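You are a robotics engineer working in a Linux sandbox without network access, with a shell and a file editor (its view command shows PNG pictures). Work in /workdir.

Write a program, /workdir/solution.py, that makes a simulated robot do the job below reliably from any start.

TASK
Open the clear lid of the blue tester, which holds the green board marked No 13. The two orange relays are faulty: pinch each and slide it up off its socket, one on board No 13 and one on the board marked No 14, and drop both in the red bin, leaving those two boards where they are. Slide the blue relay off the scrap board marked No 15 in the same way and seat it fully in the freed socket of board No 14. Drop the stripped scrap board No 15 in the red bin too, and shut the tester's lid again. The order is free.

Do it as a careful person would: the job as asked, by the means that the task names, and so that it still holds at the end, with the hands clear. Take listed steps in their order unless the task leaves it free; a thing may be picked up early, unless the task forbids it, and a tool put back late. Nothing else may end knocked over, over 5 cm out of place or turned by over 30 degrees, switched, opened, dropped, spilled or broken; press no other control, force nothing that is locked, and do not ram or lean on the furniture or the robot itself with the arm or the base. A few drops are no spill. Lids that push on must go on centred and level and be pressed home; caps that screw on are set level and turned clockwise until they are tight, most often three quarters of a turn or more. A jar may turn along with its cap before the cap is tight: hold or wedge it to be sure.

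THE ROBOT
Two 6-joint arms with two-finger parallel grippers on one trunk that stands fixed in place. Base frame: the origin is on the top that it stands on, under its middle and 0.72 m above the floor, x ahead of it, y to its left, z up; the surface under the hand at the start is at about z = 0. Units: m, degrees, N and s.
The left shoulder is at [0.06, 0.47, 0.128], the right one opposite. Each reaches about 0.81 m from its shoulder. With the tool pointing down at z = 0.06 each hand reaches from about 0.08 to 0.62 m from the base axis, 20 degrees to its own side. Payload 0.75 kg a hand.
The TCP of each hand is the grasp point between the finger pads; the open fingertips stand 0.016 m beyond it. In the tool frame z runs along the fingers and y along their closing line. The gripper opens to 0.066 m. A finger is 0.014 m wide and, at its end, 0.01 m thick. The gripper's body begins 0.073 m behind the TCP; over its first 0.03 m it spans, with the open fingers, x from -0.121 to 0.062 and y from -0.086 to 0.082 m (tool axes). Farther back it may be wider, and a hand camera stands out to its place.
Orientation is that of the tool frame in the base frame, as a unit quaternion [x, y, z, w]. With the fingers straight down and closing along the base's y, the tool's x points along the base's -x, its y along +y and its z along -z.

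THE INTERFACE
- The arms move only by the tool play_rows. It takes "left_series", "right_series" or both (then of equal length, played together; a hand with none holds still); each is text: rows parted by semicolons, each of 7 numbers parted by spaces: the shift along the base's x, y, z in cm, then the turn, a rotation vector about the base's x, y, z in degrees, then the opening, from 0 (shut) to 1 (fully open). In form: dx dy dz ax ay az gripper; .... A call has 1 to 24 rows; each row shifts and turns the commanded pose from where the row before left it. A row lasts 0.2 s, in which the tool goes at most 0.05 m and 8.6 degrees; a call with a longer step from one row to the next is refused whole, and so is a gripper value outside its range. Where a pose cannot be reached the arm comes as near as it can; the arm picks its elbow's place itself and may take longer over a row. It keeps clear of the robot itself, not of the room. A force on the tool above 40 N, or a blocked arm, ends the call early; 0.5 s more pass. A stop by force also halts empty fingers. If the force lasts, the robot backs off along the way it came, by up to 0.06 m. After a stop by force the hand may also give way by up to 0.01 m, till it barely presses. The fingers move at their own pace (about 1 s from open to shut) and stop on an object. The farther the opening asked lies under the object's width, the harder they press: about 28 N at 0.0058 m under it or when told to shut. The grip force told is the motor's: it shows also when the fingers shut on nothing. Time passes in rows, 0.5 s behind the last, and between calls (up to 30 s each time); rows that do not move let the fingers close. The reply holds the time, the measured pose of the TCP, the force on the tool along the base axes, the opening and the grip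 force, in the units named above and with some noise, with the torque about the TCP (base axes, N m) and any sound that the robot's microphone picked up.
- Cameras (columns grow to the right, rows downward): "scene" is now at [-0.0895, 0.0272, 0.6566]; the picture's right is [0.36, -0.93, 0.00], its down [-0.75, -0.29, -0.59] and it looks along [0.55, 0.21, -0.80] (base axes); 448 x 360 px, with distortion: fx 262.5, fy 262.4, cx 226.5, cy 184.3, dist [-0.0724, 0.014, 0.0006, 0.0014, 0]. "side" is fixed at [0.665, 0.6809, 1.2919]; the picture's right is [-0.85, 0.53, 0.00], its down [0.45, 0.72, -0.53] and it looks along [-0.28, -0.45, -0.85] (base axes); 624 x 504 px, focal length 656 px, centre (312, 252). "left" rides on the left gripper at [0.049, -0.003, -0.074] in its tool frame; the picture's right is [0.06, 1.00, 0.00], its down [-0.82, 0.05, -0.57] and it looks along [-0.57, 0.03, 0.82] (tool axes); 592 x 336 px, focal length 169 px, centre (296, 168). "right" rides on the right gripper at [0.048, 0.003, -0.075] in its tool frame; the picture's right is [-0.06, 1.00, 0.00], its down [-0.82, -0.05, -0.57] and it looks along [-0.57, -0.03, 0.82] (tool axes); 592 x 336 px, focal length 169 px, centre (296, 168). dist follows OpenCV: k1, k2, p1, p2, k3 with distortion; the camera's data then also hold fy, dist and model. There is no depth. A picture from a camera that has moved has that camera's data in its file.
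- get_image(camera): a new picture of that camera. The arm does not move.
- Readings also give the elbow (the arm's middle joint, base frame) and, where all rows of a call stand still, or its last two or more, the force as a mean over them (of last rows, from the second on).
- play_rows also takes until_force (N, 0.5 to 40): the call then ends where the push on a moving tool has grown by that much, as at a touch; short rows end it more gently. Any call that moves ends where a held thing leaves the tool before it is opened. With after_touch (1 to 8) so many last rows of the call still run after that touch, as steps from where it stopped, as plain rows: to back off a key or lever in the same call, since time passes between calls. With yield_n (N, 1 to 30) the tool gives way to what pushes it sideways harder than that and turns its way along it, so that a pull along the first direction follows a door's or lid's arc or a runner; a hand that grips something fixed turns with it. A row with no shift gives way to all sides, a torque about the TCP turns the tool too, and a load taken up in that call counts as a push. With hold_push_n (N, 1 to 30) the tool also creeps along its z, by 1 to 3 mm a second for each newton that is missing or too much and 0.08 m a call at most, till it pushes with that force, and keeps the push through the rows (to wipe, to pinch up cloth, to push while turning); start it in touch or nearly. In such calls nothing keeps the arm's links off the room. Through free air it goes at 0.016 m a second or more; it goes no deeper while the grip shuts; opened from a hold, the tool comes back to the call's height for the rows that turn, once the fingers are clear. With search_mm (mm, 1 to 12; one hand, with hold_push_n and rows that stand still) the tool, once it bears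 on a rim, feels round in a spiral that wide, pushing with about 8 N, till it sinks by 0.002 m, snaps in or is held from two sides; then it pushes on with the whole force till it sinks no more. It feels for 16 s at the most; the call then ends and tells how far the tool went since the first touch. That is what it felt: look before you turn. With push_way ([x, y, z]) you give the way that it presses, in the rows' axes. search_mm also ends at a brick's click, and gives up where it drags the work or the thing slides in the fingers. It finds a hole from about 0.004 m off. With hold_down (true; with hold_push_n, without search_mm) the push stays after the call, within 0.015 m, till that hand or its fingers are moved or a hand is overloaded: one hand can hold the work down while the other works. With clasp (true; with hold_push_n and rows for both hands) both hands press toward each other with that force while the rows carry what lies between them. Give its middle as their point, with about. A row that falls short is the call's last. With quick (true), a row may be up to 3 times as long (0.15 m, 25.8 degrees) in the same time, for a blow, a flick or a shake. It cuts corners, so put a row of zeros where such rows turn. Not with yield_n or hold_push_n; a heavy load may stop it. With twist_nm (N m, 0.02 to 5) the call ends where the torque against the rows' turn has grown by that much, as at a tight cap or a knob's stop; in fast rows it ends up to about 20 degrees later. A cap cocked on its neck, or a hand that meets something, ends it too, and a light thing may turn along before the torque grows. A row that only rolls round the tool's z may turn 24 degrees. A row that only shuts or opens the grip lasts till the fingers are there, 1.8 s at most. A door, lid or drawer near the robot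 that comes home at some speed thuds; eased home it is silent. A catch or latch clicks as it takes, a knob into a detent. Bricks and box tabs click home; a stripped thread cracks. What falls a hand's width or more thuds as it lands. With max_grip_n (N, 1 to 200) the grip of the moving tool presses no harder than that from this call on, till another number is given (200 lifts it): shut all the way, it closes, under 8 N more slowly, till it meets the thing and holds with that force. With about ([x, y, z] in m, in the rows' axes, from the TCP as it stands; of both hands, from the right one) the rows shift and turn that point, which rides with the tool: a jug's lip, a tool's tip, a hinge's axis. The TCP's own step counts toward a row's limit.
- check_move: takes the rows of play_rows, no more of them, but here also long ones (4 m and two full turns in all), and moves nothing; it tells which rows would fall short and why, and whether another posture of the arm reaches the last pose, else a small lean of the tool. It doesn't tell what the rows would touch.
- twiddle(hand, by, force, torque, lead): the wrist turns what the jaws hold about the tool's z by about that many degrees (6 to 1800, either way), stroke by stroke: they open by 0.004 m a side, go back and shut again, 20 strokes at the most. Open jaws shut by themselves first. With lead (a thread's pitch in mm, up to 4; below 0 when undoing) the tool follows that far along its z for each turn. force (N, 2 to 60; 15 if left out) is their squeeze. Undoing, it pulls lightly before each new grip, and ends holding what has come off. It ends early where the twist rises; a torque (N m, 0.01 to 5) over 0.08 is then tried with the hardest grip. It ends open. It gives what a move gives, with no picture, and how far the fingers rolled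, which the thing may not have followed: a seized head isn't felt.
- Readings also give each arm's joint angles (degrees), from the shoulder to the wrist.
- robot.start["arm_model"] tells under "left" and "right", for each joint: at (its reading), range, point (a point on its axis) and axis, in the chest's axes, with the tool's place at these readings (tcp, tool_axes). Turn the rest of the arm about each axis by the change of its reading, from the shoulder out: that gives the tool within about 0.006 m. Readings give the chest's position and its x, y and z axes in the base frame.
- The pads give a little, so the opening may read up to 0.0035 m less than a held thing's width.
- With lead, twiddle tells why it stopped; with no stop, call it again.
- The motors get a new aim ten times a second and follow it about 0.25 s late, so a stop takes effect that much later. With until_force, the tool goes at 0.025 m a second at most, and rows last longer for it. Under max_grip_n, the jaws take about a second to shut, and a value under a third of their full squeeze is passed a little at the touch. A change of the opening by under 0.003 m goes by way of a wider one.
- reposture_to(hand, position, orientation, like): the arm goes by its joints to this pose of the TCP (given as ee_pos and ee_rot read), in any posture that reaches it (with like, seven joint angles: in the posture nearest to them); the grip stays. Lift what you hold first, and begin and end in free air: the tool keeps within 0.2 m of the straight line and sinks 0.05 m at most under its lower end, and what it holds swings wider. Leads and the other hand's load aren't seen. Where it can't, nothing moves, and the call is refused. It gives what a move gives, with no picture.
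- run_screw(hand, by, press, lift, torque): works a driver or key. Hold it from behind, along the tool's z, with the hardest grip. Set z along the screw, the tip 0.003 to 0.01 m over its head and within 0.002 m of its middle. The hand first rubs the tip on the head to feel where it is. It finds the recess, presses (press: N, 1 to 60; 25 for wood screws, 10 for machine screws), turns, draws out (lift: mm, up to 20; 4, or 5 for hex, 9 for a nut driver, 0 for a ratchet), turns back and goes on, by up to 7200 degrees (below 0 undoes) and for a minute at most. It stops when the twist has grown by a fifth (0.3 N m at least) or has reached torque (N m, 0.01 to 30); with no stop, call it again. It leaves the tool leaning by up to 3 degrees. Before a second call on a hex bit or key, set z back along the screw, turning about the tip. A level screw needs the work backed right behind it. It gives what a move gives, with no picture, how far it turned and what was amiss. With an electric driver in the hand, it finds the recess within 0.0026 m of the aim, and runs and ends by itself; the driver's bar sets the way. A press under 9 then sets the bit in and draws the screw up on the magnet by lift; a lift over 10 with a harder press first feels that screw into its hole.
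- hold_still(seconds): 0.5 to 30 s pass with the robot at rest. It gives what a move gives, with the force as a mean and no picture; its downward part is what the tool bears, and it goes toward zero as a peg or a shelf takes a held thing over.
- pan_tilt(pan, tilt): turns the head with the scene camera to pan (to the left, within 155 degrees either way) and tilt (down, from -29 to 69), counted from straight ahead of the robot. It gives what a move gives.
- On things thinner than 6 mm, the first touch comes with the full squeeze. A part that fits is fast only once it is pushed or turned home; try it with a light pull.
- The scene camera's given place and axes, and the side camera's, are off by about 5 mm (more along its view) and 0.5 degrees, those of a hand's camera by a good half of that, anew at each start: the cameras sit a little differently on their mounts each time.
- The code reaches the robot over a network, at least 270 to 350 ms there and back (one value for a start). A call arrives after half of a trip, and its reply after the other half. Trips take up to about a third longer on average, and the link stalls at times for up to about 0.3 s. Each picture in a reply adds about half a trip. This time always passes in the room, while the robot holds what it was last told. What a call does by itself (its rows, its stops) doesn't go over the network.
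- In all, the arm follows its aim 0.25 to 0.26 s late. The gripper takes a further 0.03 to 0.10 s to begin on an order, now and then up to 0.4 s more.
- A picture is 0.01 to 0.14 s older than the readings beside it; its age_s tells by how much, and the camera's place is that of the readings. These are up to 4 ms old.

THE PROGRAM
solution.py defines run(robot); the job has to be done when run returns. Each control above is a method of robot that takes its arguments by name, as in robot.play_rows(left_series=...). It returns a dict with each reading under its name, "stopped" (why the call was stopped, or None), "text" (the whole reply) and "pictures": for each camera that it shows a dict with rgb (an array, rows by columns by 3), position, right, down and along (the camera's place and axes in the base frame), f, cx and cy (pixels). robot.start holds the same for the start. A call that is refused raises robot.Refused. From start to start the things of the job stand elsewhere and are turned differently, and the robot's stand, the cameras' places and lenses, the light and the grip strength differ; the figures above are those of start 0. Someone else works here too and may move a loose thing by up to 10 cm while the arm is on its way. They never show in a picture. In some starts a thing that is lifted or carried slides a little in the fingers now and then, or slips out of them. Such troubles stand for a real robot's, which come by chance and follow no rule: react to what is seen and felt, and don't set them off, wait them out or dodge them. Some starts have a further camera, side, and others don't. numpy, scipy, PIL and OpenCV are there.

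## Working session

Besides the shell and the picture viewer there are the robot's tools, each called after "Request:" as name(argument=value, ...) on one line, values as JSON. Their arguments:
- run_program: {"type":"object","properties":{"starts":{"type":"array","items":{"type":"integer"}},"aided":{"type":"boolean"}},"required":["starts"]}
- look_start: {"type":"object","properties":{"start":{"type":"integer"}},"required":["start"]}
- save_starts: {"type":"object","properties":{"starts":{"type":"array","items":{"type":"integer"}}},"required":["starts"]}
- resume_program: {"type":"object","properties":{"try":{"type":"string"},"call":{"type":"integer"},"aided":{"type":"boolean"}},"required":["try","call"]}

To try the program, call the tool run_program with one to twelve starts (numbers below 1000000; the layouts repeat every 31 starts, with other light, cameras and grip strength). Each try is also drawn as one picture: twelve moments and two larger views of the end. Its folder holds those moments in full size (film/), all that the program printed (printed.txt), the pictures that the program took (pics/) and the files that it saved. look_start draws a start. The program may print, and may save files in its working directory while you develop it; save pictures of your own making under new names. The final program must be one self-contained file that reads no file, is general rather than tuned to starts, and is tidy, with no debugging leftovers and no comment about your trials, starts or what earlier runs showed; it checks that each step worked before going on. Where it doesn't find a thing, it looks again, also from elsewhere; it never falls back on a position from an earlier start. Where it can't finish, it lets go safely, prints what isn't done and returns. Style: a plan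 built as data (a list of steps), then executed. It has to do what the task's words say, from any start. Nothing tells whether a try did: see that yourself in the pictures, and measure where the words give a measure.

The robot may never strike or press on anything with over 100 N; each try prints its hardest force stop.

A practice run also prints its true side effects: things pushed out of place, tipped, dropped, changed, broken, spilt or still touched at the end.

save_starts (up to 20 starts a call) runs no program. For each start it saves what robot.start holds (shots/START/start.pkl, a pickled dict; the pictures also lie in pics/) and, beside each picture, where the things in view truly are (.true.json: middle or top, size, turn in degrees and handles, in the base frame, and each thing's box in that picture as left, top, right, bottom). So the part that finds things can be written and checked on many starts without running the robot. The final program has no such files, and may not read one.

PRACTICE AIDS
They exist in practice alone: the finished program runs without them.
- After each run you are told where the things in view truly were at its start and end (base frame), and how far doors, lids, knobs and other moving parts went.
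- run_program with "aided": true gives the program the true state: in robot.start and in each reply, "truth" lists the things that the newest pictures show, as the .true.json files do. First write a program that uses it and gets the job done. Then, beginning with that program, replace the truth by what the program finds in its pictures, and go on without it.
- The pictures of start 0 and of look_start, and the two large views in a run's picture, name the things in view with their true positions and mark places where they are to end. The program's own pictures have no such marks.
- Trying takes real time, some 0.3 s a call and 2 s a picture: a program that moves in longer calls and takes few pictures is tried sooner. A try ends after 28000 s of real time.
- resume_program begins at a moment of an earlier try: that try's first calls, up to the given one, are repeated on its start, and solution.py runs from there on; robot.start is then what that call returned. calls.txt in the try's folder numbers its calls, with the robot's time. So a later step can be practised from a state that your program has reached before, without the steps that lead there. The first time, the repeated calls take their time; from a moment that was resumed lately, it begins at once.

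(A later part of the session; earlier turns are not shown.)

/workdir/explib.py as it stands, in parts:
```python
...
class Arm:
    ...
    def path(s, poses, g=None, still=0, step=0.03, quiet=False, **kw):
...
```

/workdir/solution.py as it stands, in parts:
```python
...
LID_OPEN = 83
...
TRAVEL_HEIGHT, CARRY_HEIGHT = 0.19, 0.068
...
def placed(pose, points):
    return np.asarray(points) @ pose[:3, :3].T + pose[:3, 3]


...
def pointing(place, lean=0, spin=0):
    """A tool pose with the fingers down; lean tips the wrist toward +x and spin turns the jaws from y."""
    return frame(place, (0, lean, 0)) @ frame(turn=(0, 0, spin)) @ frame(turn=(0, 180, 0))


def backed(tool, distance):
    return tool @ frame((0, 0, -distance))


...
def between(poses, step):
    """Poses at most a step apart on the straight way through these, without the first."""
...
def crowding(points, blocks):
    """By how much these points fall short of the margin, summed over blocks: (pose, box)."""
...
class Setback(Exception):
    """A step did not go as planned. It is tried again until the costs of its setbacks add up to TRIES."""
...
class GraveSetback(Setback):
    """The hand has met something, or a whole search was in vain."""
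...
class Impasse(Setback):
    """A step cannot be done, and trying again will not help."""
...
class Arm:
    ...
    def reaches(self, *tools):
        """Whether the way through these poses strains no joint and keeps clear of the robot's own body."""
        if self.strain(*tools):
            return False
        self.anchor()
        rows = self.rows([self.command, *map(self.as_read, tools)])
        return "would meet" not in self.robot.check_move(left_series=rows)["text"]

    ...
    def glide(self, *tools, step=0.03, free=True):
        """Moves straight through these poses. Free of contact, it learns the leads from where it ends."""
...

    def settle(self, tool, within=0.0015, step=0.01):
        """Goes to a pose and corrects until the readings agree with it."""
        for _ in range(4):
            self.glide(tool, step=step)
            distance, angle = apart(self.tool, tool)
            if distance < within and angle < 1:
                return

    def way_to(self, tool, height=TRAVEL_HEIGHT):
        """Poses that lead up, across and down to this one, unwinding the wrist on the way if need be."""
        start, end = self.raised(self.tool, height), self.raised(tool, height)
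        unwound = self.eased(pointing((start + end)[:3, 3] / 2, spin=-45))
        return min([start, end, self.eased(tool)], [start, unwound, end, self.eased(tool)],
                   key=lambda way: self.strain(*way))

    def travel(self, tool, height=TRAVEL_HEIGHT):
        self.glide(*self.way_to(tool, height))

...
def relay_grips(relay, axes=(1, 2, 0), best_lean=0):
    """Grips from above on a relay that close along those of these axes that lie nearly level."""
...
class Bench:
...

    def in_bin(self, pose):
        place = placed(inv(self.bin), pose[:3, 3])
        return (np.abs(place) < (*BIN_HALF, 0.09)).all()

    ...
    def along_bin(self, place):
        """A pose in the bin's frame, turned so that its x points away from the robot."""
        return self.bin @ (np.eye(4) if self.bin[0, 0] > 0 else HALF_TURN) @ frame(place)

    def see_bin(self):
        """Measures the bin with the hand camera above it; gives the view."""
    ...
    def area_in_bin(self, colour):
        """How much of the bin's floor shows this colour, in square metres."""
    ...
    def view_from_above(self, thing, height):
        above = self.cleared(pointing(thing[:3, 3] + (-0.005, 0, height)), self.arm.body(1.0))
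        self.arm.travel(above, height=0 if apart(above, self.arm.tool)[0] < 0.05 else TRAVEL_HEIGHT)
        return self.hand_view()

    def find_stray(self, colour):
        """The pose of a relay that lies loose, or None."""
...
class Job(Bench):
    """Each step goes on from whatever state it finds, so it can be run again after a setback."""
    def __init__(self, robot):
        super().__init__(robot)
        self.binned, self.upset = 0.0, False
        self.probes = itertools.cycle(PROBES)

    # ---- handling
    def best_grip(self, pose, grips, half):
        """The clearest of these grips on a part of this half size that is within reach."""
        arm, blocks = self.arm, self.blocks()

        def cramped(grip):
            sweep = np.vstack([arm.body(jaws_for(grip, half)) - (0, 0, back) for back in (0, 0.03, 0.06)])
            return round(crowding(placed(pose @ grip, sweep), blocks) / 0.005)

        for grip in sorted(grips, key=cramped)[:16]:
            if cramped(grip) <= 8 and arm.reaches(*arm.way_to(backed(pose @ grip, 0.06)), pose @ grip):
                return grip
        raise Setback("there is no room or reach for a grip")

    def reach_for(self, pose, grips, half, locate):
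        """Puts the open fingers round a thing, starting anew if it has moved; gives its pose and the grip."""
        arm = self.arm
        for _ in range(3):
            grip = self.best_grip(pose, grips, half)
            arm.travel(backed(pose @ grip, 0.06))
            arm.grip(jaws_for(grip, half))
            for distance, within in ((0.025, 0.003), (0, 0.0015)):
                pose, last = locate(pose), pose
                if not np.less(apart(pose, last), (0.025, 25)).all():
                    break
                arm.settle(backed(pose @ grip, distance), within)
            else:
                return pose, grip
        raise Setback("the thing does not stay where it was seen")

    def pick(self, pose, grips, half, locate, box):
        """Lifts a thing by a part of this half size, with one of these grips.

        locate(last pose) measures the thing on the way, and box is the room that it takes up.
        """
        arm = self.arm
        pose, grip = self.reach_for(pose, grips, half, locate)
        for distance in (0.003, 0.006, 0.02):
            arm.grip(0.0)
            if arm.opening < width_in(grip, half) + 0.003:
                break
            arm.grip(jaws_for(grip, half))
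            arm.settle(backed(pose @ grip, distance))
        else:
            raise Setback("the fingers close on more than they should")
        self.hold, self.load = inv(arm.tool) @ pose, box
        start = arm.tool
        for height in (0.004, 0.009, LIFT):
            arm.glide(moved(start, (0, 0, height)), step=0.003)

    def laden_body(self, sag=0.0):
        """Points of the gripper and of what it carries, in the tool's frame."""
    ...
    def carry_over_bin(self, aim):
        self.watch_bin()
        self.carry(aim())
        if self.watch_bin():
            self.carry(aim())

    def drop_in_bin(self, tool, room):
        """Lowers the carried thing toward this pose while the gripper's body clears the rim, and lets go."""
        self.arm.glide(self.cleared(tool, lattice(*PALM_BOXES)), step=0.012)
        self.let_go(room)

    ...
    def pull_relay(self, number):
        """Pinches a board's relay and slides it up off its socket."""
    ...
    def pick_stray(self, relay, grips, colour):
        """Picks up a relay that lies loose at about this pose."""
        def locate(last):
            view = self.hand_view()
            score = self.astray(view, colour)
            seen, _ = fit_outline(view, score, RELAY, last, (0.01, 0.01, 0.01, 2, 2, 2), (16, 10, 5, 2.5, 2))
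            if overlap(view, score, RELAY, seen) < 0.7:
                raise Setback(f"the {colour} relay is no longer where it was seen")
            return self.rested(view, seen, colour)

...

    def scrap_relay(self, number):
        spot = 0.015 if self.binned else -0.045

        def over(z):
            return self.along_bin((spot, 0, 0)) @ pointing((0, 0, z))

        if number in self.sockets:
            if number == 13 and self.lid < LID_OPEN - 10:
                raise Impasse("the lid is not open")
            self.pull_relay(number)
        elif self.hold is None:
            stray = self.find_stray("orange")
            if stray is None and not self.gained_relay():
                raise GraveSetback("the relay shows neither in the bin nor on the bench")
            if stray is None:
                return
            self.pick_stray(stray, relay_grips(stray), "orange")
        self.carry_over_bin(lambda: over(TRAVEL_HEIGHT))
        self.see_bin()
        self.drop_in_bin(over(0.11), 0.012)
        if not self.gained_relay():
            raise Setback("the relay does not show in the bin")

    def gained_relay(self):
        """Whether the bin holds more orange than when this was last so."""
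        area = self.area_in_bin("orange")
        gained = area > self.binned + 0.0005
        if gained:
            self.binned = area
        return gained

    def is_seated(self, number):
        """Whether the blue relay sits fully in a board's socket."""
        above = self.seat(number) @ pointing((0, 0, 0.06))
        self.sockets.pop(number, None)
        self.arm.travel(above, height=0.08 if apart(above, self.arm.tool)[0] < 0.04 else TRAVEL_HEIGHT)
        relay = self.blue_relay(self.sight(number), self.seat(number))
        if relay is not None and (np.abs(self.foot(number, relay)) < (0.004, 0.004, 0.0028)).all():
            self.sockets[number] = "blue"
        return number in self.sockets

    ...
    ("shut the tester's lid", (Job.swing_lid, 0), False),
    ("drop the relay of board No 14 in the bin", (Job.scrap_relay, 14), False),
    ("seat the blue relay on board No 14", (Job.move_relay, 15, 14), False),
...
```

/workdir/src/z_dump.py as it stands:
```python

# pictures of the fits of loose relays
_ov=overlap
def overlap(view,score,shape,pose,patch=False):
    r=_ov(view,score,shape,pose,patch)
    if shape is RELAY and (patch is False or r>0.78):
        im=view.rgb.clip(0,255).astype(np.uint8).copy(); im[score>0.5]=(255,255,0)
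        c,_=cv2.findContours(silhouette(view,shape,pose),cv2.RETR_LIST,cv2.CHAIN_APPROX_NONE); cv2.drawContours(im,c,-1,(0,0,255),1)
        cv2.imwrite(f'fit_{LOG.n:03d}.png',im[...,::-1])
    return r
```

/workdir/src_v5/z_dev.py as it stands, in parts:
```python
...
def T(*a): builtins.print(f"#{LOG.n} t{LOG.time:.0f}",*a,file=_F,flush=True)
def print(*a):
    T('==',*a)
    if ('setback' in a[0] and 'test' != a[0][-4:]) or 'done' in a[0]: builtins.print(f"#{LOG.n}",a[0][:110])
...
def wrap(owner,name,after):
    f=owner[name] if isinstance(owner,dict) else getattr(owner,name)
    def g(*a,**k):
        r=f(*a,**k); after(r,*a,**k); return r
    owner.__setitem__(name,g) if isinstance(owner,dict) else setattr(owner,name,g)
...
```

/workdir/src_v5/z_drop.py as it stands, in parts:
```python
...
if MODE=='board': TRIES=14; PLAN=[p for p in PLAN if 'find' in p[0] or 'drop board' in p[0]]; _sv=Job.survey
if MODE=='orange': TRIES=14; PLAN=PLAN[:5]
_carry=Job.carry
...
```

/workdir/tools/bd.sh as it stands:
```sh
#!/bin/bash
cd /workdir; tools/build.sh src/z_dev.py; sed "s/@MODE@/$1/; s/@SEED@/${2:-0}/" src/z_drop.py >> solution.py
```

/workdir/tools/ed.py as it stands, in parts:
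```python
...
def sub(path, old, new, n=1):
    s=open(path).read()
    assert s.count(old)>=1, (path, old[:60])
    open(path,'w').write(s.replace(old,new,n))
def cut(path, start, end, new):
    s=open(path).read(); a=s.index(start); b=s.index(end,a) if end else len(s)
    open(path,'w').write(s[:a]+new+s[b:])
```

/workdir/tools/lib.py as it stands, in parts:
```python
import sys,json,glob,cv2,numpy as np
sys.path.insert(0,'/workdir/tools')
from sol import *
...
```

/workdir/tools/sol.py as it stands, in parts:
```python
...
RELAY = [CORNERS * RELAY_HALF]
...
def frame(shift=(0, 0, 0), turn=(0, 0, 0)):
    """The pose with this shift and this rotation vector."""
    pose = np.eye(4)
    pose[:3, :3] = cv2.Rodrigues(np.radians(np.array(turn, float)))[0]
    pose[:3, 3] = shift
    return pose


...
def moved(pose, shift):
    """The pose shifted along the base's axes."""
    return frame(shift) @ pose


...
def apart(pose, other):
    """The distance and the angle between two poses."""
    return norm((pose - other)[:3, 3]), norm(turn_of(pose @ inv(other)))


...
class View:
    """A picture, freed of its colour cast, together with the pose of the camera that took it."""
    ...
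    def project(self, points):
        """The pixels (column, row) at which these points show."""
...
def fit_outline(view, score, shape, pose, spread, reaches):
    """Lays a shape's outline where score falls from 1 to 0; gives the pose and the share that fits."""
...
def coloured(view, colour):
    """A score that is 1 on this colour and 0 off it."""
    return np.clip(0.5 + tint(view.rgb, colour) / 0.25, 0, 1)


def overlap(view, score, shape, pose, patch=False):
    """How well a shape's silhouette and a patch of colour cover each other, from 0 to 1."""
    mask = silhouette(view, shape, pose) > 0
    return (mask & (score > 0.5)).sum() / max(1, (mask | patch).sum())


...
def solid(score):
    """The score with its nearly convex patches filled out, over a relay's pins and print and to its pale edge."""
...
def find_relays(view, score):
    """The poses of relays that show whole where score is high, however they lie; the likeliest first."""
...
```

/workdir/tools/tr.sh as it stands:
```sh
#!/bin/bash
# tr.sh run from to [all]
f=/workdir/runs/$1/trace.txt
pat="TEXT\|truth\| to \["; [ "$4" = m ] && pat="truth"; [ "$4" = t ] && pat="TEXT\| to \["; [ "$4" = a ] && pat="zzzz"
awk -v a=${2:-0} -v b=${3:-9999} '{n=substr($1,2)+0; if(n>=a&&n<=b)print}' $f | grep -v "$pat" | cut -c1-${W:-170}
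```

View /workdir/view/a.png

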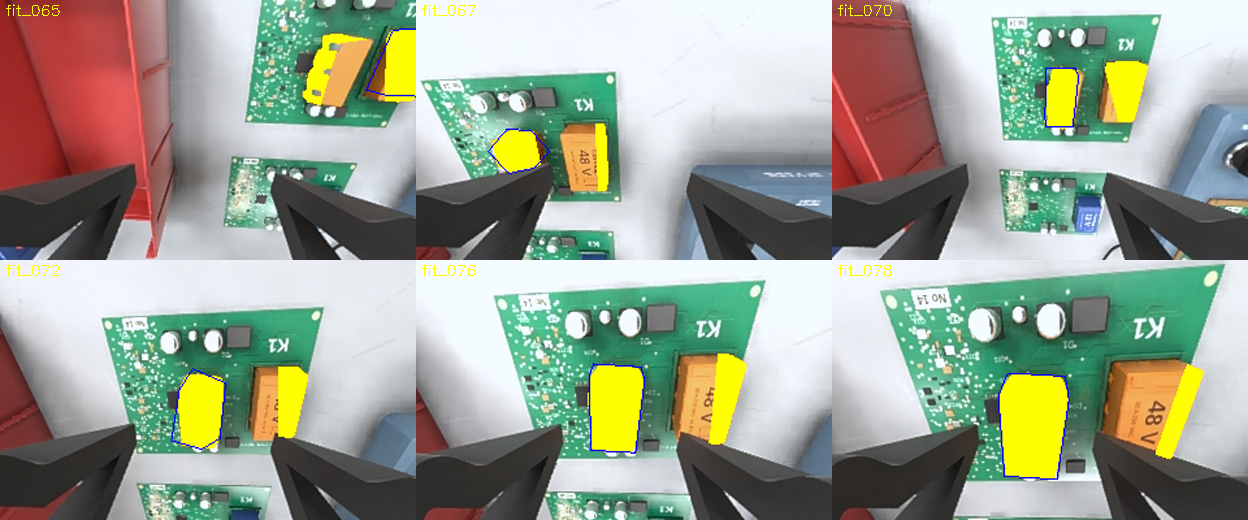

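View /workdir/view/b.png

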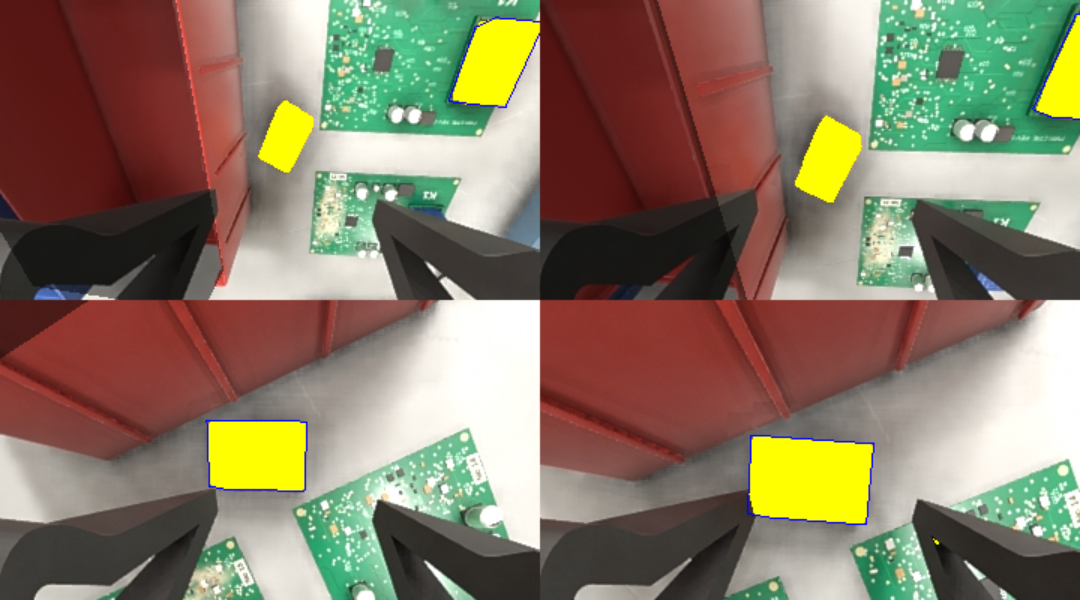

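```bash
cd /workdir && cp -r src src_v6 && cat > /tmp/o2.py <<'EOF'
import json, sol, numpy as np, cv2, time
from sol import *
from PIL import Image
np.set_printoptions(precision=1,suppress=True)
rng=np.random.default_rng(0)
def load(f):
    j=json.load(open(f+'.json')); j['rgb']=np.array(Image.open(f+'.png').convert('RGB')); return View(j)
for n in ('089','091'):
    v=load(f'/workdir/runs/043_start119/pics/{n}_left'); s=solid(coloured(v,'orange'))
    true=find_relays(v,s)[0]
    for d in (0.008,0.014,0.02,0.026):
        e1=[];e2=[];t0=time.time()
        for a in np.arange(0,6.28,0.8):
            last=moved(true,(d*np.cos(a),d*np.sin(a),rng.normal()*0.004))@frame(turn=rng.normal(size=3)*2)
            f=lambda g:fit_outline(v,s,RELAY,g,(0.01,0.01,0.01,2,2,2),(16,10,5,2.5,2))
            e1.append(apart(f(last)[0],true)[0]*1000)
            fits=[f(moved(last,(*sh,0))) for sh in itertools.product((0,-0.015,0.015),repeat=2)]
            b=max(fits,key=lambda x:x[1]+overlap(v,s,RELAY,x[0]))[0]; e2.append(apart(b,true)[0]*1000)
        print(n,d,np.array(e1),np.array(e2),'%.2fs'%((time.time()-t0)/8))
v=load('/workdir/runs/043_start107/pics/000_scene')
im=v.rgb.clip(0,255).astype(np.uint8).copy(); im=cv2.resize(im,None,fx=2,fy=2)
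for x in (0.55,0.6,0.65,0.7):
    p=v.project(np.array([(x,y,0) for y in np.linspace(-0.4,0.4,20)]))*2+0.5
    cv2.polylines(im,[p.astype(np.int32)],False,(255,0,255),1); cv2.putText(im,str(x),tuple(p[-1].astype(int).tolist()),0,0.4,(255,0,255))
cv2.imwrite('/workdir/view/b.png',im[:450,250:,::-1])
EOF
tools/py /tmp/o2.py
```

```text
089 0.008 [1.  1.1 0.2 0.3 0.4 0.3 0.  0.3] [1.  1.1 0.2 0.3 0.9 0.3 0.  0.3] 0.34s
089 0.014 [1.  0.9 1.2 1.  1.1 0.6 0.4 1. ] [1.  1.  1.2 1.  1.1 0.6 0.4 1. ] 0.29s
089 0.02 [ 1.  17.5  9.6  0.  10.3  0.3  0.4 12.7] [1.  3.9 1.1 0.  0.3 1.  0.4 0.4] 0.24s
089 0.026 [23.4 26.1 26.2 16.3  7.4 26.6 15.2 23.9] [0.2 0.1 0.1 0.1 1.  1.  1.  0.4] 0.18s
091 0.008 [0.2 1.3 1.5 1.3 0.5 0.2 0.1 0.4] [0.2 1.3 1.5 1.3 0.5 1.3 0.1 0.4] 0.26s
091 0.014 [0.2 0.1 1.2 0.  0.6 0.1 0.1 1.8] [0.2 0.1 1.2 0.  1.5 0.1 0.1 0.5] 0.24s
091 0.02 [18.2 18.9 18.8 15.7 18.2 10.7  8.3 19.8] [0.1 0.1 0.4 0.1 1.2 0.1 0.1 0. ] 0.25s
091 0.026 [22.9 26.1 26.4 18.  20.3 26.9 26.  24.8] [1.2 0.2 1.4 1.8 0.1 0.1 0.1 0.2] 0.20s
```

View /workdir/view/b.png

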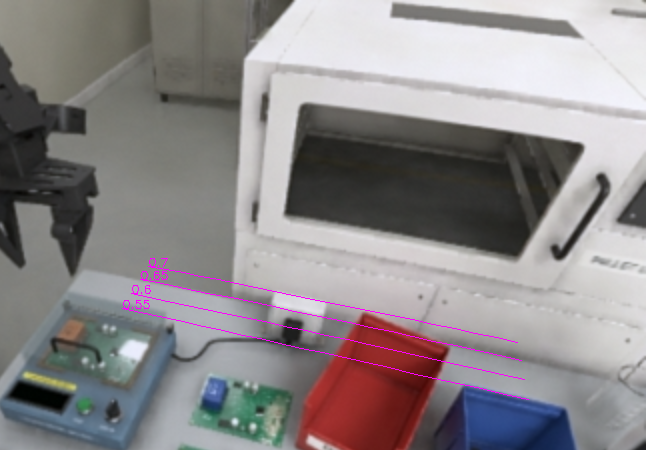

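```bash
cd /workdir && cat > /tmp/e2.py <<'EOF'
import sys; sys.path.insert(0,'/workdir/tools')
from ed import *
# crossing clear of things
sub(J,'''    def in_bin(self, pose):
''','''    def clear_way(self, tool, height=TRAVEL_HEIGHT):
        """Poses that lead to this one, crossing at this height or as much higher as keeps the hand clear."""
        blocks, body = self.blocks(), self.arm.body(1.0)
        for level in np.arange(height, 0.33, 0.02):
            way = self.arm.way_to(tool, level)
            near = [crowding(placed(pose, body), blocks) for pose in (way[0], *between(way[:-1], 0.03))]
            if max(near) <= max(near[0], near[-1]):
                break
        return way

    def in_bin(self, pose):
''')
sub(J,'''        self.arm.travel(above, height=0 if apart(above, self.arm.tool)[0] < 0.05 else TRAVEL_HEIGHT)
''','''        self.arm.glide(*self.clear_way(above, 0 if apart(above, self.arm.tool)[0] < 0.05 else TRAVEL_HEIGHT))
''')
# grips that failed come later
sub(J,'''        """The clearest of these grips on a part of this half size that is within reach."""
''','''        """The clearest of these grips on a part of this half size that is within reach and has not just failed."""
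''')
sub(J,'''        for grip in sorted(grips, key=cramped)[:16]:
            if cramped(grip) <= 8 and arm.reaches(*arm.way_to(backed(pose @ grip, 0.06)), pose @ grip):
                return grip
''','''        def failures(grip):
            return sum(np.less(apart(pose @ grip, tried), (0.03, 10)).all() for tried in self.tried_grips)

        for grip in sorted(grips, key=lambda grip: cramped(grip) + 2 * failures(grip))[:16]:
            if cramped(grip) <= 8 and arm.reaches(*self.clear_way(backed(pose @ grip, 0.06)), pose @ grip):
                self.tried_grips.append(pose @ grip)
                return grip
''')
sub(J,'''            arm.travel(backed(pose @ grip, 0.06))
''','''            arm.glide(*self.clear_way(backed(pose @ grip, 0.06)))
''')
sub(J,'''            arm.glide(moved(start, (0, 0, height)), step=0.003)
''','''            arm.glide(moved(start, (0, 0, height)), step=0.003)
        self.tried_grips.clear()
''')
sub(J,'''        self.binned, self.upset = 0.0, False
''','''        self.binned, self.upset = 0.0, False
        self.scrapped, self.tried_grips = set(), []
''')
# multi-start
sub(J,'''            seen, _ = fit_outline(view, score, RELAY, last, (0.01, 0.01, 0.01, 2, 2, 2), (16, 10, 5, 2.5, 2))
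''','''            fits = [fit_outline(view, score, RELAY, moved(last, (x, y, 0)), (0.01, 0.01, 0.01, 2, 2, 2),
                                (16, 10, 5, 2.5, 2)) for x, y in itertools.product((0, -0.015, 0.015), repeat=2)]
            seen, _ = max(fits, key=lambda fit: overlap(view, score, RELAY, fit[0]) + fit[1])
''')
# a second go at the relay of the tester's board
cut(J,'''    def scrap_relay(self, number):''','''    def is_seated(self''','''    def scrap_relay(self, number):
        spot = 0.015 if self.scrapped else -0.045

        def over(z):
            return self.along_bin((spot, 0, 0)) @ pointing((0, 0, z))

        if number in self.scrapped:
            return
        if number in self.sockets:
            if number == 13 and self.lid < LID_OPEN - 10:
                raise Impasse("the lid is not open")
            self.pull_relay(number)
        elif self.hold is None:
            stray = self.find_stray("orange")
            if stray is None:
                if self.shows_in_bin(number):
                    return
                raise GraveSetback("the relay shows neither in the bin nor on the bench")
            self.pick_stray(stray, relay_grips(stray), "orange")
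        self.carry_over_bin(lambda: over(TRAVEL_HEIGHT))
        self.see_bin()
        self.drop_in_bin(over(0.11), 0.012)
        if not self.shows_in_bin(number):
            raise Setback("the relay does not show in the bin")

    def shows_in_bin(self, number):
        """Whether a board's relay has come into the bin, which then shows more orange than before."""
        area = self.area_in_bin("orange")
        if area > self.binned + 0.0005:
            self.binned = area
            self.scrapped.add(number)
        return number in self.scrapped

''')
sub(J,'''    ("drop the relay of board No 14 in the bin"''','''    ("see that the relay of board No 13 is in the bin", (Job.scrap_relay, 13), False),
    ("drop the relay of board No 14 in the bin"''')
# blocked hand
cut(A,'''    def settle(self''','''    def way_to(self''','''    def settle(self, tool, within=0.0015, step=0.01):
        """Goes to a pose and corrects until the readings agree with it."""
        lead = self.lead.copy()
        for corrections in range(4):
            self.glide(tool, step=step)
            distance, angle = apart(self.tool, tool)
            if distance < within and angle < 1:
                return
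            if corrections and distance > 0.012:
                self.lead = lead
                raise Setback("something holds the hand back")

''')
EOF
python3 /tmp/e2.py && sed -i "s/if MODE=='orange': TRIES=14; PLAN=PLAN\[:5\]/if MODE=='orange': TRIES=12; PLAN=PLAN[:6]/" src/z_drop.py && cat >> src/z_dev.py <<'EOF'
wrap(Bench,'clear_way',lambda r,s,*a:T('    way',np.array([p[2,3] for p in r])*1000))
EOF
tools/build.sh; awk 'length>120' solution.py; tools/bd.sh orange 11; cat src/z_dump.py >> solution.py; python -c "import ast;ast.parse(open('solution.py').read())"
```

```text
(no output)
```

Request:
run_program(starts=[107,119,115,118], aided=true)

```text
start 107: the program ran to its end; ended at 491 s after 237 calls; force stops 0; side effects: none; picture: runs/045_start107/film.png
truly, at the start (base frame, m): tester lid middle [0.386, 0.37, 0.089], turned to -0.0 degrees (shut 0.0, open 85.0); relay middle [0.392, 0.422, 0.069], turned -90.0 degrees; reject bin middle [0.416, -0.1, 0.063], turned -107.0 degrees; relay middle [0.222, 0.152, 0.017], turned -90.0 degrees; relay middle [0.382, 0.152, 0.017], turned -90.0 degrees; relay socket of board No 14 top [0.222, 0.152, 0.002], turned -90.0 degrees; circuit board middle [0.38, 0.1, 0.01], turned -90.0 degrees; lid middle [0.43, -0.52, 0.236], turned -90.0 degrees; deionised water bottle middle [0.43, -0.52, 0.122], turned -90.0 degrees; tester power switch middle [0.267, 0.285, 0.071], turned to 0.0 degrees (shut 0.0, open 90.0); tester start button middle [0.267, 0.335, 0.061], slid to -0.0 (shut 0.0, open 0.004); antistatic brush middle [0.27, -0.55, 0.018], turned -90.0 degrees; spare gripper jaw middle [0.26, -0.46, 0.006], turned -90.0 degrees; circuit board middle [0.39, 0.37, 0.062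], turned -90.0 degrees; stock bin middle [0.315, -0.295, 0.063], turned -90.0 degrees; board tester middle [0.355, 0.37, 0.035], turned -90.0 degrees
truly, at the end (base frame, m): tester lid middle [0.386, 0.37, 0.089], turned to -0.0 degrees (shut 0.0, open 85.0); relay middle [0.363, -0.092, 0.02], turned -31.0 degrees; reject bin middle [0.414, -0.107, 0.063], turned -105.0 degrees; relay middle [0.457, -0.125, 0.02], turned -159.0 degrees; relay middle [0.382, 0.152, 0.017], turned -89.0 degrees; relay socket of board No 14 top [0.222, 0.151, 0.002], turned -90.0 degrees; circuit board middle [0.381, 0.099, 0.01], turned -90.0 degrees; lid middle [0.43, -0.52, 0.236], turned -90.0 degrees; circuit board middle [0.22, 0.099, 0.01], turned -90.0 degrees; deionised water bottle middle [0.43, -0.52, 0.122], turned -90.0 degrees; relay middle [0.285, -0.267, 0.019], turned -100.0 degrees; relay middle [0.365, -0.269, 0.019], turned -84.0 degrees; stock bin middle [0.315, -0.295, 0.063], turned -90.0 degrees; board tester plug middle [0.558, 0.05, 0.046], turned -90.0 degrees; antistatic brush middle [0.27, -0.55, 0.018], turned -90.0 degrees; relay middle [0.29, -0.321, 0.019], turned -92.0 degrees
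truly, parts that move: tester lid turns from 0 (shut) to 85 (open) degrees: -0 at the start, -0 to 84 on the way, -0 at the end; tester power switch turns from 0 (shut) to 90 (open) degrees: 0 at the start, 0 to 0 on the way, 0 at the end; tester start button slides from 0 (shut) to 4 (open) mm: -0 at the start, -0 to -0 on the way, -0 at the end; loader magazine door turns from 0 (shut) to 90 (open) degrees: 0 at the start, 0 to 0 on the way, 0 at the end
#55 REL 0.79 z0.19 [0.394, 0.044, 0.018]-144.0/1 [0.222, 0.152, 0.017]-90.0/0 [0.382, 0.152, 0.017]-90.0/0
#86 REL 0.40 z0.19 [0.388, 0.098, 0.018]126.0/177 [0.222, 0.152, 0.017]-90.0/0 [0.382, 0.156, 0.017]-90.0/0
#164 REL 0.43 z0.20 [0.401, -0.11, 0.02]-43.0/90 [0.386, 0.053, 0.02]93.0/90 [0.382, 0.152, 0.017]-89.0/0
#192 REL 0.23 z0.20 [0.363, -0.092, 0.02]-31.0/90 [0.457, -0.125, 0.02]-159.0/90 [0.382, 0.152, 0.017]-89.0/0
#237 All done.

start 119: the program ran to its end; ended at 693 s after 382 calls; force stops 0; side effects: none; picture: runs/045_start119/film.png
truly, at the start (base frame, m): tester lid middle [0.386, 0.37, 0.089], turned to -0.0 degrees (shut 0.0, open 85.0); relay middle [0.392, 0.422, 0.069], turned -90.0 degrees; reject bin middle [0.262, -0.125, 0.063], turned 88.0 degrees; relay middle [0.222, 0.152, 0.017], turned -90.0 degrees; relay middle [0.382, 0.152, 0.017], turned -90.0 degrees; relay socket of board No 14 top [0.222, 0.152, 0.002], turned -90.0 degrees; circuit board middle [0.38, 0.1, 0.01], turned -90.0 degrees; lid middle [0.43, -0.52, 0.236], turned -90.0 degrees; tester power switch middle [0.267, 0.285, 0.071], turned to 0.0 degrees (shut 0.0, open 90.0); deionised water bottle middle [0.43, -0.52, 0.122], turned -90.0 degrees; tester start button middle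 [0.267, 0.335, 0.061], slid to -0.0 (shut 0.0, open 0.004); circuit board middle [0.39, 0.37, 0.062], turned -90.0 degrees; board tester middle [0.355, 0.37, 0.035], turned -90.0 degrees; antistatic brush middle [0.27, -0.55, 0.018], turned -90.0 degrees; spare gripper jaw middle [0.26, -0.46, 0.006], turned -90.0 degrees; stock bin middle [0.315, -0.295, 0.063], turned -90.0 degrees
truly, at the end (base frame, m): tester lid middle [0.386, 0.37, 0.09], turned to 0.5 degrees (shut 0.0, open 85.0); relay middle [0.197, -0.095, 0.019], turned -130.0 degrees; reject bin middle [0.262, -0.126, 0.063], turned 89.0 degrees; relay middle [0.062, -0.03, 0.015], turned 173.0 degrees; relay middle [0.382, 0.152, 0.017], turned -90.0 degrees; relay socket of board No 14 top [0.222, 0.152, 0.002], turned -90.0 degrees; circuit board middle [0.38, 0.1, 0.01], turned -90.0 degrees; lid middle [0.43, -0.52, 0.236], turned -90.0 degrees; deionised water bottle middle [0.43, -0.52, 0.122], turned -90.0 degrees; relay middle [0.285, -0.267, 0.019], turned -100.0 degrees; circuit board middle [0.22, 0.1, 0.01], turned -90.0 degrees; antistatic brush middle [0.27, -0.55, 0.018], turned -90.0 degrees; spare gripper jaw middle [0.26, -0.46, 0.006], turned -90.0 degrees; stock bin middle [0.315, -0.295, 0.063], turned -90.0 degrees; relay middle [0.29, -0.321, 0.019], turned -92.0 degrees; relay middle [0.37, -0.323, 0.019], turned -76.0 degrees
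truly, parts that move: tester lid turns from 0 (shut) to 85 (open) degrees: -0 at the start, -0 to 82.6 on the way, 0.5 at the end; tester power switch turns from 0 (shut) to 90 (open) degrees: 0 at the start, 0 to 0 on the way, 0 at the end; tester start button slides from 0 (shut) to 4 (open) mm: -0 at the start, -0 to -0 on the way, -0 at the end
#53 REL 0.44 z0.20 [0.197, -0.095, 0.019]-130.0/180 [0.222, 0.152, 0.017]-90.0/0 [0.382, 0.152, 0.017]-90.0/0
#137   setback: stopped in row 11 (left hand): the held thing left the tool; the commanded pose is now the measured
#164 REL 0.82 z0.20 [0.197, -0.095, 0.019]-130.0/180 [0.062, -0.03, 0.015]173.0/180 [0.382, 0.152, 0.017]-90.0/0
#189   setback: there is no room or reach for a grip
#210   setback: there is no room or reach for a grip
#232   setback: there is no room or reach for a grip
#287   setback: there is no room or reach for a grip
#333   setback: the relay shows neither in the bin nor on the bench
#379   setback: the relay shows neither in the bin nor on the bench
#382 Not done: drop the relay of board No 14 in the bin

start 115: the program ran to its end; ended at 495 s after 237 calls; force stops 0; side effects: none; picture: runs/045_start115/film.png
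truly, at the start (base frame, m): tester lid middle [0.386, 0.37, 0.089], turned to -0.0 degrees (shut 0.0, open 85.0); relay middle [0.392, 0.422, 0.069], turned -90.0 degrees; reject bin middle [0.402, -0.097, 0.063], turned -94.0 degrees; relay middle [0.222, 0.152, 0.017], turned -90.0 degrees; relay middle [0.382, 0.152, 0.017], turned -90.0 degrees; relay socket of board No 14 top [0.222, 0.152, 0.002], turned -90.0 degrees; circuit board middle [0.38, 0.1, 0.01], turned -90.0 degrees; lid middle [0.43, -0.52, 0.236], turned -90.0 degrees; tester power switch middle [0.267, 0.285, 0.071], turned to 0.0 degrees (shut 0.0, open 90.0); deionised water bottle middle [0.43, -0.52, 0.122], turned -90.0 degrees; tester start button middle [0.267, 0.335, 0.061], slid to -0.0 (shut 0.0, open 0.004); circuit board middle [0.39, 0.37, 0.062], turned -90.0 degrees; board tester middle [0.355, 0.37, 0.035], turned -90.0 degrees; antistatic brush middle [0.27, -0.55, 0.018], turned -90.0 degrees; spare gripper jaw middle [0.26, -0.46, 0.006], turned -90.0 degrees; stock bin middle [0.315, -0.295, 0.063], turned -90.0 degrees
truly, at the end (base frame, m): tester lid middle [0.386, 0.37, 0.089], turned to -0.0 degrees (shut 0.0, open 85.0); relay middle [0.322, -0.056, 0.02], turned -95.0 degrees; reject bin middle [0.402, -0.095, 0.063], turned -94.0 degrees; relay middle [0.444, -0.1, 0.02], turned -108.0 degrees; relay middle [0.382, 0.152, 0.017], turned -90.0 degrees; relay socket of board No 14 top [0.216, 0.158, 0.002], turned -90.0 degrees; circuit board middle [0.381, 0.101, 0.01], turned -89.0 degrees; lid middle [0.43, -0.52, 0.236], turned -90.0 degrees; deionised water bottle middle [0.43, -0.52, 0.122], turned -90.0 degrees; circuit board middle [0.214, 0.106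, 0.01], turned -90.0 degrees; relay middle [0.285, -0.267, 0.019], turned -100.0 degrees; relay middle [0.365, -0.269, 0.019], turned -84.0 degrees; stock bin middle [0.315, -0.295, 0.063], turned -90.0 degrees; relay middle [0.29, -0.321, 0.019], turned -92.0 degrees; antistatic brush middle [0.27, -0.55, 0.018], turned -90.0 degrees; spare gripper jaw middle [0.26, -0.46, 0.006], turned -90.0 degrees
truly, parts that move: tester lid turns from 0 (shut) to 85 (open) degrees: -0 at the start, -0 to 83.4 on the way, -0 at the end; tester power switch turns from 0 (shut) to 90 (open) degrees: 0 at the start, 0 to 0 on the way, 0 at the end; tester start button slides from 0 (shut) to 4 (open) mm: -0 at the start, -0 to -0 on the way, -0 at the end; loader magazine door turns from 0 (shut) to 90 (open) degrees: 0 at the start, 0 to 0 on the way, 0 at the end
#59 REL 0.71 z0.20 [0.298, 0.151, 0.025]-155.0/90 [0.216, 0.157, 0.017]-90.0/0 [0.382, 0.152, 0.017]-90.0/0
#88 REL 0.34 z0.22 [0.322, -0.056, 0.02]-136.0/90 [0.216, 0.157, 0.017]-90.0/0 [0.382, 0.152, 0.017]-90.0/0
#170 REL 0.93 z0.17 [0.322, -0.057, 0.02]25.0/90 [0.309, 0.044, 0.017]0.0/91 [0.382, 0.152, 0.017]-90.0/0
#201 REL 0.58 z0.19 [0.322, -0.057, 0.02]25.0/90 [0.33, 0.018, 0.018]84.0/96 [0.382, 0.152, 0.017]-90.0/0
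#237 All done.

start 118: the program ran to its end; ended at 522 s after 257 calls; force stops 0; side effects: none; picture: runs/045_start118/film.png
truly, at the start (base frame, m): tester lid middle [0.386, 0.37, 0.089], turned to -0.0 degrees (shut 0.0, open 85.0); relay middle [0.392, 0.422, 0.069], turned -90.0 degrees; reject bin middle [0.265, -0.102, 0.063], turned 97.0 degrees; relay middle [0.222, 0.152, 0.017], turned -90.0 degrees; relay middle [0.382, 0.152, 0.017], turned -90.0 degrees; relay socket of board No 14 top [0.222, 0.152, 0.002], turned -90.0 degrees; circuit board middle [0.38, 0.1, 0.01], turned -90.0 degrees; lid middle [0.43, -0.52, 0.236], turned -90.0 degrees; tester power switch middle [0.267, 0.285, 0.071], turned to 0.0 degrees (shut 0.0, open 90.0); deionised water bottle middle [0.43, -0.52, 0.122], turned -90.0 degrees; tester start button middle [0.267, 0.335, 0.061], slid to -0.0 (shut 0.0, open 0.004); circuit board middle [0.39, 0.37, 0.062], turned -90.0 degrees; board tester middle [0.355, 0.37, 0.035], turned -90.0 degrees; antistatic brush middle [0.27, -0.55, 0.018], turned -90.0 degrees; spare gripper jaw middle [0.26, -0.46, 0.006], turned -90.0 degrees; stock bin middle [0.315, -0.295, 0.063], turned -90.0 degrees
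truly, at the end (base frame, m): tester lid middle [0.386, 0.37, 0.089], turned to 0.2 degrees (shut 0.0, open 85.0); relay middle [0.191, -0.08, 0.019], turned -68.0 degrees; reject bin middle [0.264, -0.102, 0.063], turned 97.0 degrees; relay middle [0.279, -0.132, 0.019], turned 52.0 degrees; relay middle [0.387, 0.157, 0.017], turned -89.0 degrees; relay socket of board No 14 top [0.223, 0.152, 0.002], turned -90.0 degrees; circuit board middle [0.387, 0.105, 0.01], turned -89.0 degrees; lid middle [0.43, -0.52, 0.236], turned -90.0 degrees; deionised water bottle middle [0.43, -0.52, 0.122], turned -90.0 degrees; circuit board middle [0.221, 0.1, 0.01], turned -90.0 degrees; relay middle [0.285, -0.267, 0.019], turned -100.0 degrees; stock bin middle [0.315, -0.295, 0.063], turned -90.0 degrees; antistatic brush middle [0.27, -0.55, 0.018], turned -90.0 degrees; relay middle [0.29, -0.321, 0.019], turned -92.0 degrees; spare gripper jaw middle [0.26, -0.46, 0.006], turned -90.0 degrees; relay middle [0.365, -0.269, 0.019], turned -84.0 degrees
truly, parts that move: tester lid turns from 0 (shut) to 85 (open) degrees: -0 at the start, -0 to 83.9 on the way, 0.2 at the end; tester power switch turns from 0 (shut) to 90 (open) degrees: 0 at the start, 0 to 0 on the way, 0 at the end; tester start button slides from 0 (shut) to 4 (open) mm: -0 at the start, -0 to -0 on the way, -0 at the end
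#53 REL 0.55 z0.21 [0.1, 0.011, 0.025]-98.0/90 [0.222, 0.152, 0.017]-90.0/0 [0.382, 0.152, 0.017]-90.0/0
#83 REL 0.89 z0.19 [0.101, 0.013, 0.025]-78.0/90 [0.222, 0.152, 0.017]-90.0/0 [0.382, 0.152, 0.017]-90.0/0
#163 REL 0.34 z0.19 [0.191, -0.08, 0.019]-68.0/0 [0.374, 0.104, 0.027]138.0/90 [0.384, 0.155, 0.017]-90.0/0
#193 REL 0.37 z0.21 [0.191, -0.08, 0.019]-68.0/0 [0.045, 0.112, 0.016]-45.0/90 [0.387, 0.157, 0.017]-89.0/0
#257 All done.
```

```bash
cd /workdir && W=330 tools/tr.sh 045_start119 170 189 m | grep -v " way " | cut -c1-300 | awk '{k=$0; sub(/^#[0-9]+ t[0-9]+/,"",k); gsub(/[0-9.]+/,"N",k); if(k!=p)print; p=k}' | head -14; for s in 107 115 118 119; do W=100 tools/tr.sh 045_start$s 0 45 m | grep way | head -2; done; for s in 107 115 118; do W=100 tools/tr.sh 045_start$s 46 999 m | grep way | awk '{printf "%s ", $0}' | sed 's/#[0-9]* t[0-9]* *way//g; s/  */ /g'; echo; done
```

```text
#170 t368  to [221.1  31.5 263.9] lean 6 err [0.4 0.1 0.3][-0.  -0.1  0. ] op 66.0
#172 t372  to [231.5  31.6 210. ] lean 0 err [ 0.3 -0.4 -3.6][ 0.3 -0.1  0.1] op 66.0
#175 t376  to [110.  -35.2 210. ] lean 0 err [0.4 0.6 2.7][-0.5 -0.1 -0.3] op 66.0
#178 t381  to [ 50.2 -13.  130.1] lean 0 err [ 0.3 -2.2  2.2][-0.3 -0.1  0.2] op 66.0
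#179 t381     stray [ 59.9 -14.9  18.4][-14.6   1.8  79.1]
#180 t381 TEXT ["left hand would fall short: row 2, 3, 4 (row 2: the arm would meet the robot's body; short by 0.021 m and 24.0 degrees; no clear posture reaches the last pose from here)"]
#181 t381 TEXT ["left hand would fall short: row 2, 3, 4 (row 2: the arm would meet the robot's body; short by 0.01 m and 11.0 degrees; no clear posture reaches the last pose from here; it does with the tool turned by [5.0, 29.0, -7.0] degrees about the base axes)"]
#182 t381 TEXT ["left hand would fall short: row 3, 4 (row 3: the arm would meet the robot's body; short by 0.033 m and 0.0 degrees; no clear posture reaches the last pose from here)"]
#183 t381 TEXT ["left hand would fall short: row 3, 4, 5 (row 3: the arm would meet the robot's body; short by 0.007 m and 102.0 degrees; no clear posture reaches the last pose from here; it does with the tool turned by [-17.0, 23.0, -9.0] degrees about the base axes)"]
#184 t381 TEXT ["left hand would fall short: row 3, 4, 5 (row 3: the arm would meet the robot's body; short by 0.013 m and 123.0 degrees; no clear posture reaches the last pose from here)"]
#186 t381 TEXT ["left hand would fall short: row 3, 4 (row 3: the arm would meet the robot's body; short by 0.095 m and 6.0 degrees; no clear posture reaches the last pose from here)"]
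#188 t381 TEXT ["left hand would fall short: row 4 (row 4: the arm would meet the robot's body; short by 0.058 m and 10.0 degrees; no clear posture reaches the last pose from here)"]
#189 t381 TEXT ["left hand would fall short: row 3, 4 (row 3: the arm would meet the robot's body; short by 0.041 m and 0.0 degrees; no clear posture reaches the last pose from here)"]
#189 t381 ==   setback: there is no room or reach for a grip
#35 t87     way [290.6 250.3 210.  138.5]
#35 t87     way [290.6 240.3 190.  133.2]
#38 t93     way [290.4 250.2 210.  138.5]
#38 t93     way [290.4 240.2 190.  133.2]
#35 t89     way [288.7 249.4 210.  138.5]
#35 t89     way [288.7 239.4 190.  133.2]
#35 t93     way [292.  251.  210.  138.5]
#35 t93     way [292.  241.  190.  133.2]
 [210.5 190. 165.7] [190. 190. 87.1] [190. 190. 87.1] [215.8 190. 137.2] [190. 190. 99.4] [190. 190. 99.4] [288.2 190. 89.6] [288.2 190. 89.6] [212.3 190. 151.7] [190. 190. 97.8] [190. 190. 97.8] 
 [212.4 190. 133.5] [190. 190. 108.9] [190. 190. 108.9] [288.2 190. 89.6] [288.2 190. 89.6] [214. 168.8 168.8] [190. 190. 82.] [190. 190. 82.] [211.9 190. 166.1] [190. 190. 86.9] [190. 190. 86.9] 
 [201.6 190. 136.9] [190. 190. 113.8] [190. 190. 113.8] [207.3 190. 133.9] [190. 190. 112.] [190. 190. 106.5] [190. 190. 114.8] [190. 190. 111.1] [190. 190. 112.8] [190. 190. 105.6] [190. 190. 190. 107.5] [190. 190. 108.4] [190. 190. 115.7] [190. 190. 115.7] [289.1 190. 89.6] [289.1 190. 89.6] [206.8 190. 143.5] [190. 190. 116.6] [190. 190. 116.6] [213.9 190. 125.8] [190. 190. 92.1] [190. 190. 92.1] 
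```

```bash
cd /workdir && for r in 043_start107 045_start107 043_start119 045_start119; do echo $r; W=90 tools/tr.sh $r 35 44 m | grep " to " | head -2; done; tools/bd.sh blue 3; cat src/z_dump.py >> solution.py
```

```text
043_start107
#35 t82  to [360.4 368.  287. ] lean 0 err [ 3.8 -1.4  1.3][-0.2 -0.5 -0.1] op 23.8
#38 t90  to [352.4 420.  131.3] lean 38 err [-2.9 -0.1 -1.2][ 0.3  0.7 -0.1] op 23.8
045_start107
#37 t95  to [349.6 421.  131.3] lean 38 err [ 1.4 -0.3  2.1][-0.1 -0.4  0.3] op 24.1
#40 t101  to [377.4 419.4 103.8] lean 38 err [-0.7  0.9 -0.3][-0.   0.3  0.3] op 55.8
043_start119
#37 t96  to [349.1 422.7 131.3] lean 38 err [ 1.3 -1.   0.8][-0.1 -0.1 -0.1] op 23.8
#40 t102  to [373.1 430.5 103.8] lean 38 err [-2.8  0.8 -2.5][0.2 0.5 0.2] op 55.6
045_start119
#37 t101  to [348.4 423.1 131.3] lean 38 err [ 0.  -1.1 -0.6][ 0.1 -0.   0. ] op 23.8
#40 t108  to [373.4 430.6 103.8] lean 38 err [-3.1  0.  -2.3][ 0.   0.3 -0.1] op 55.6
```

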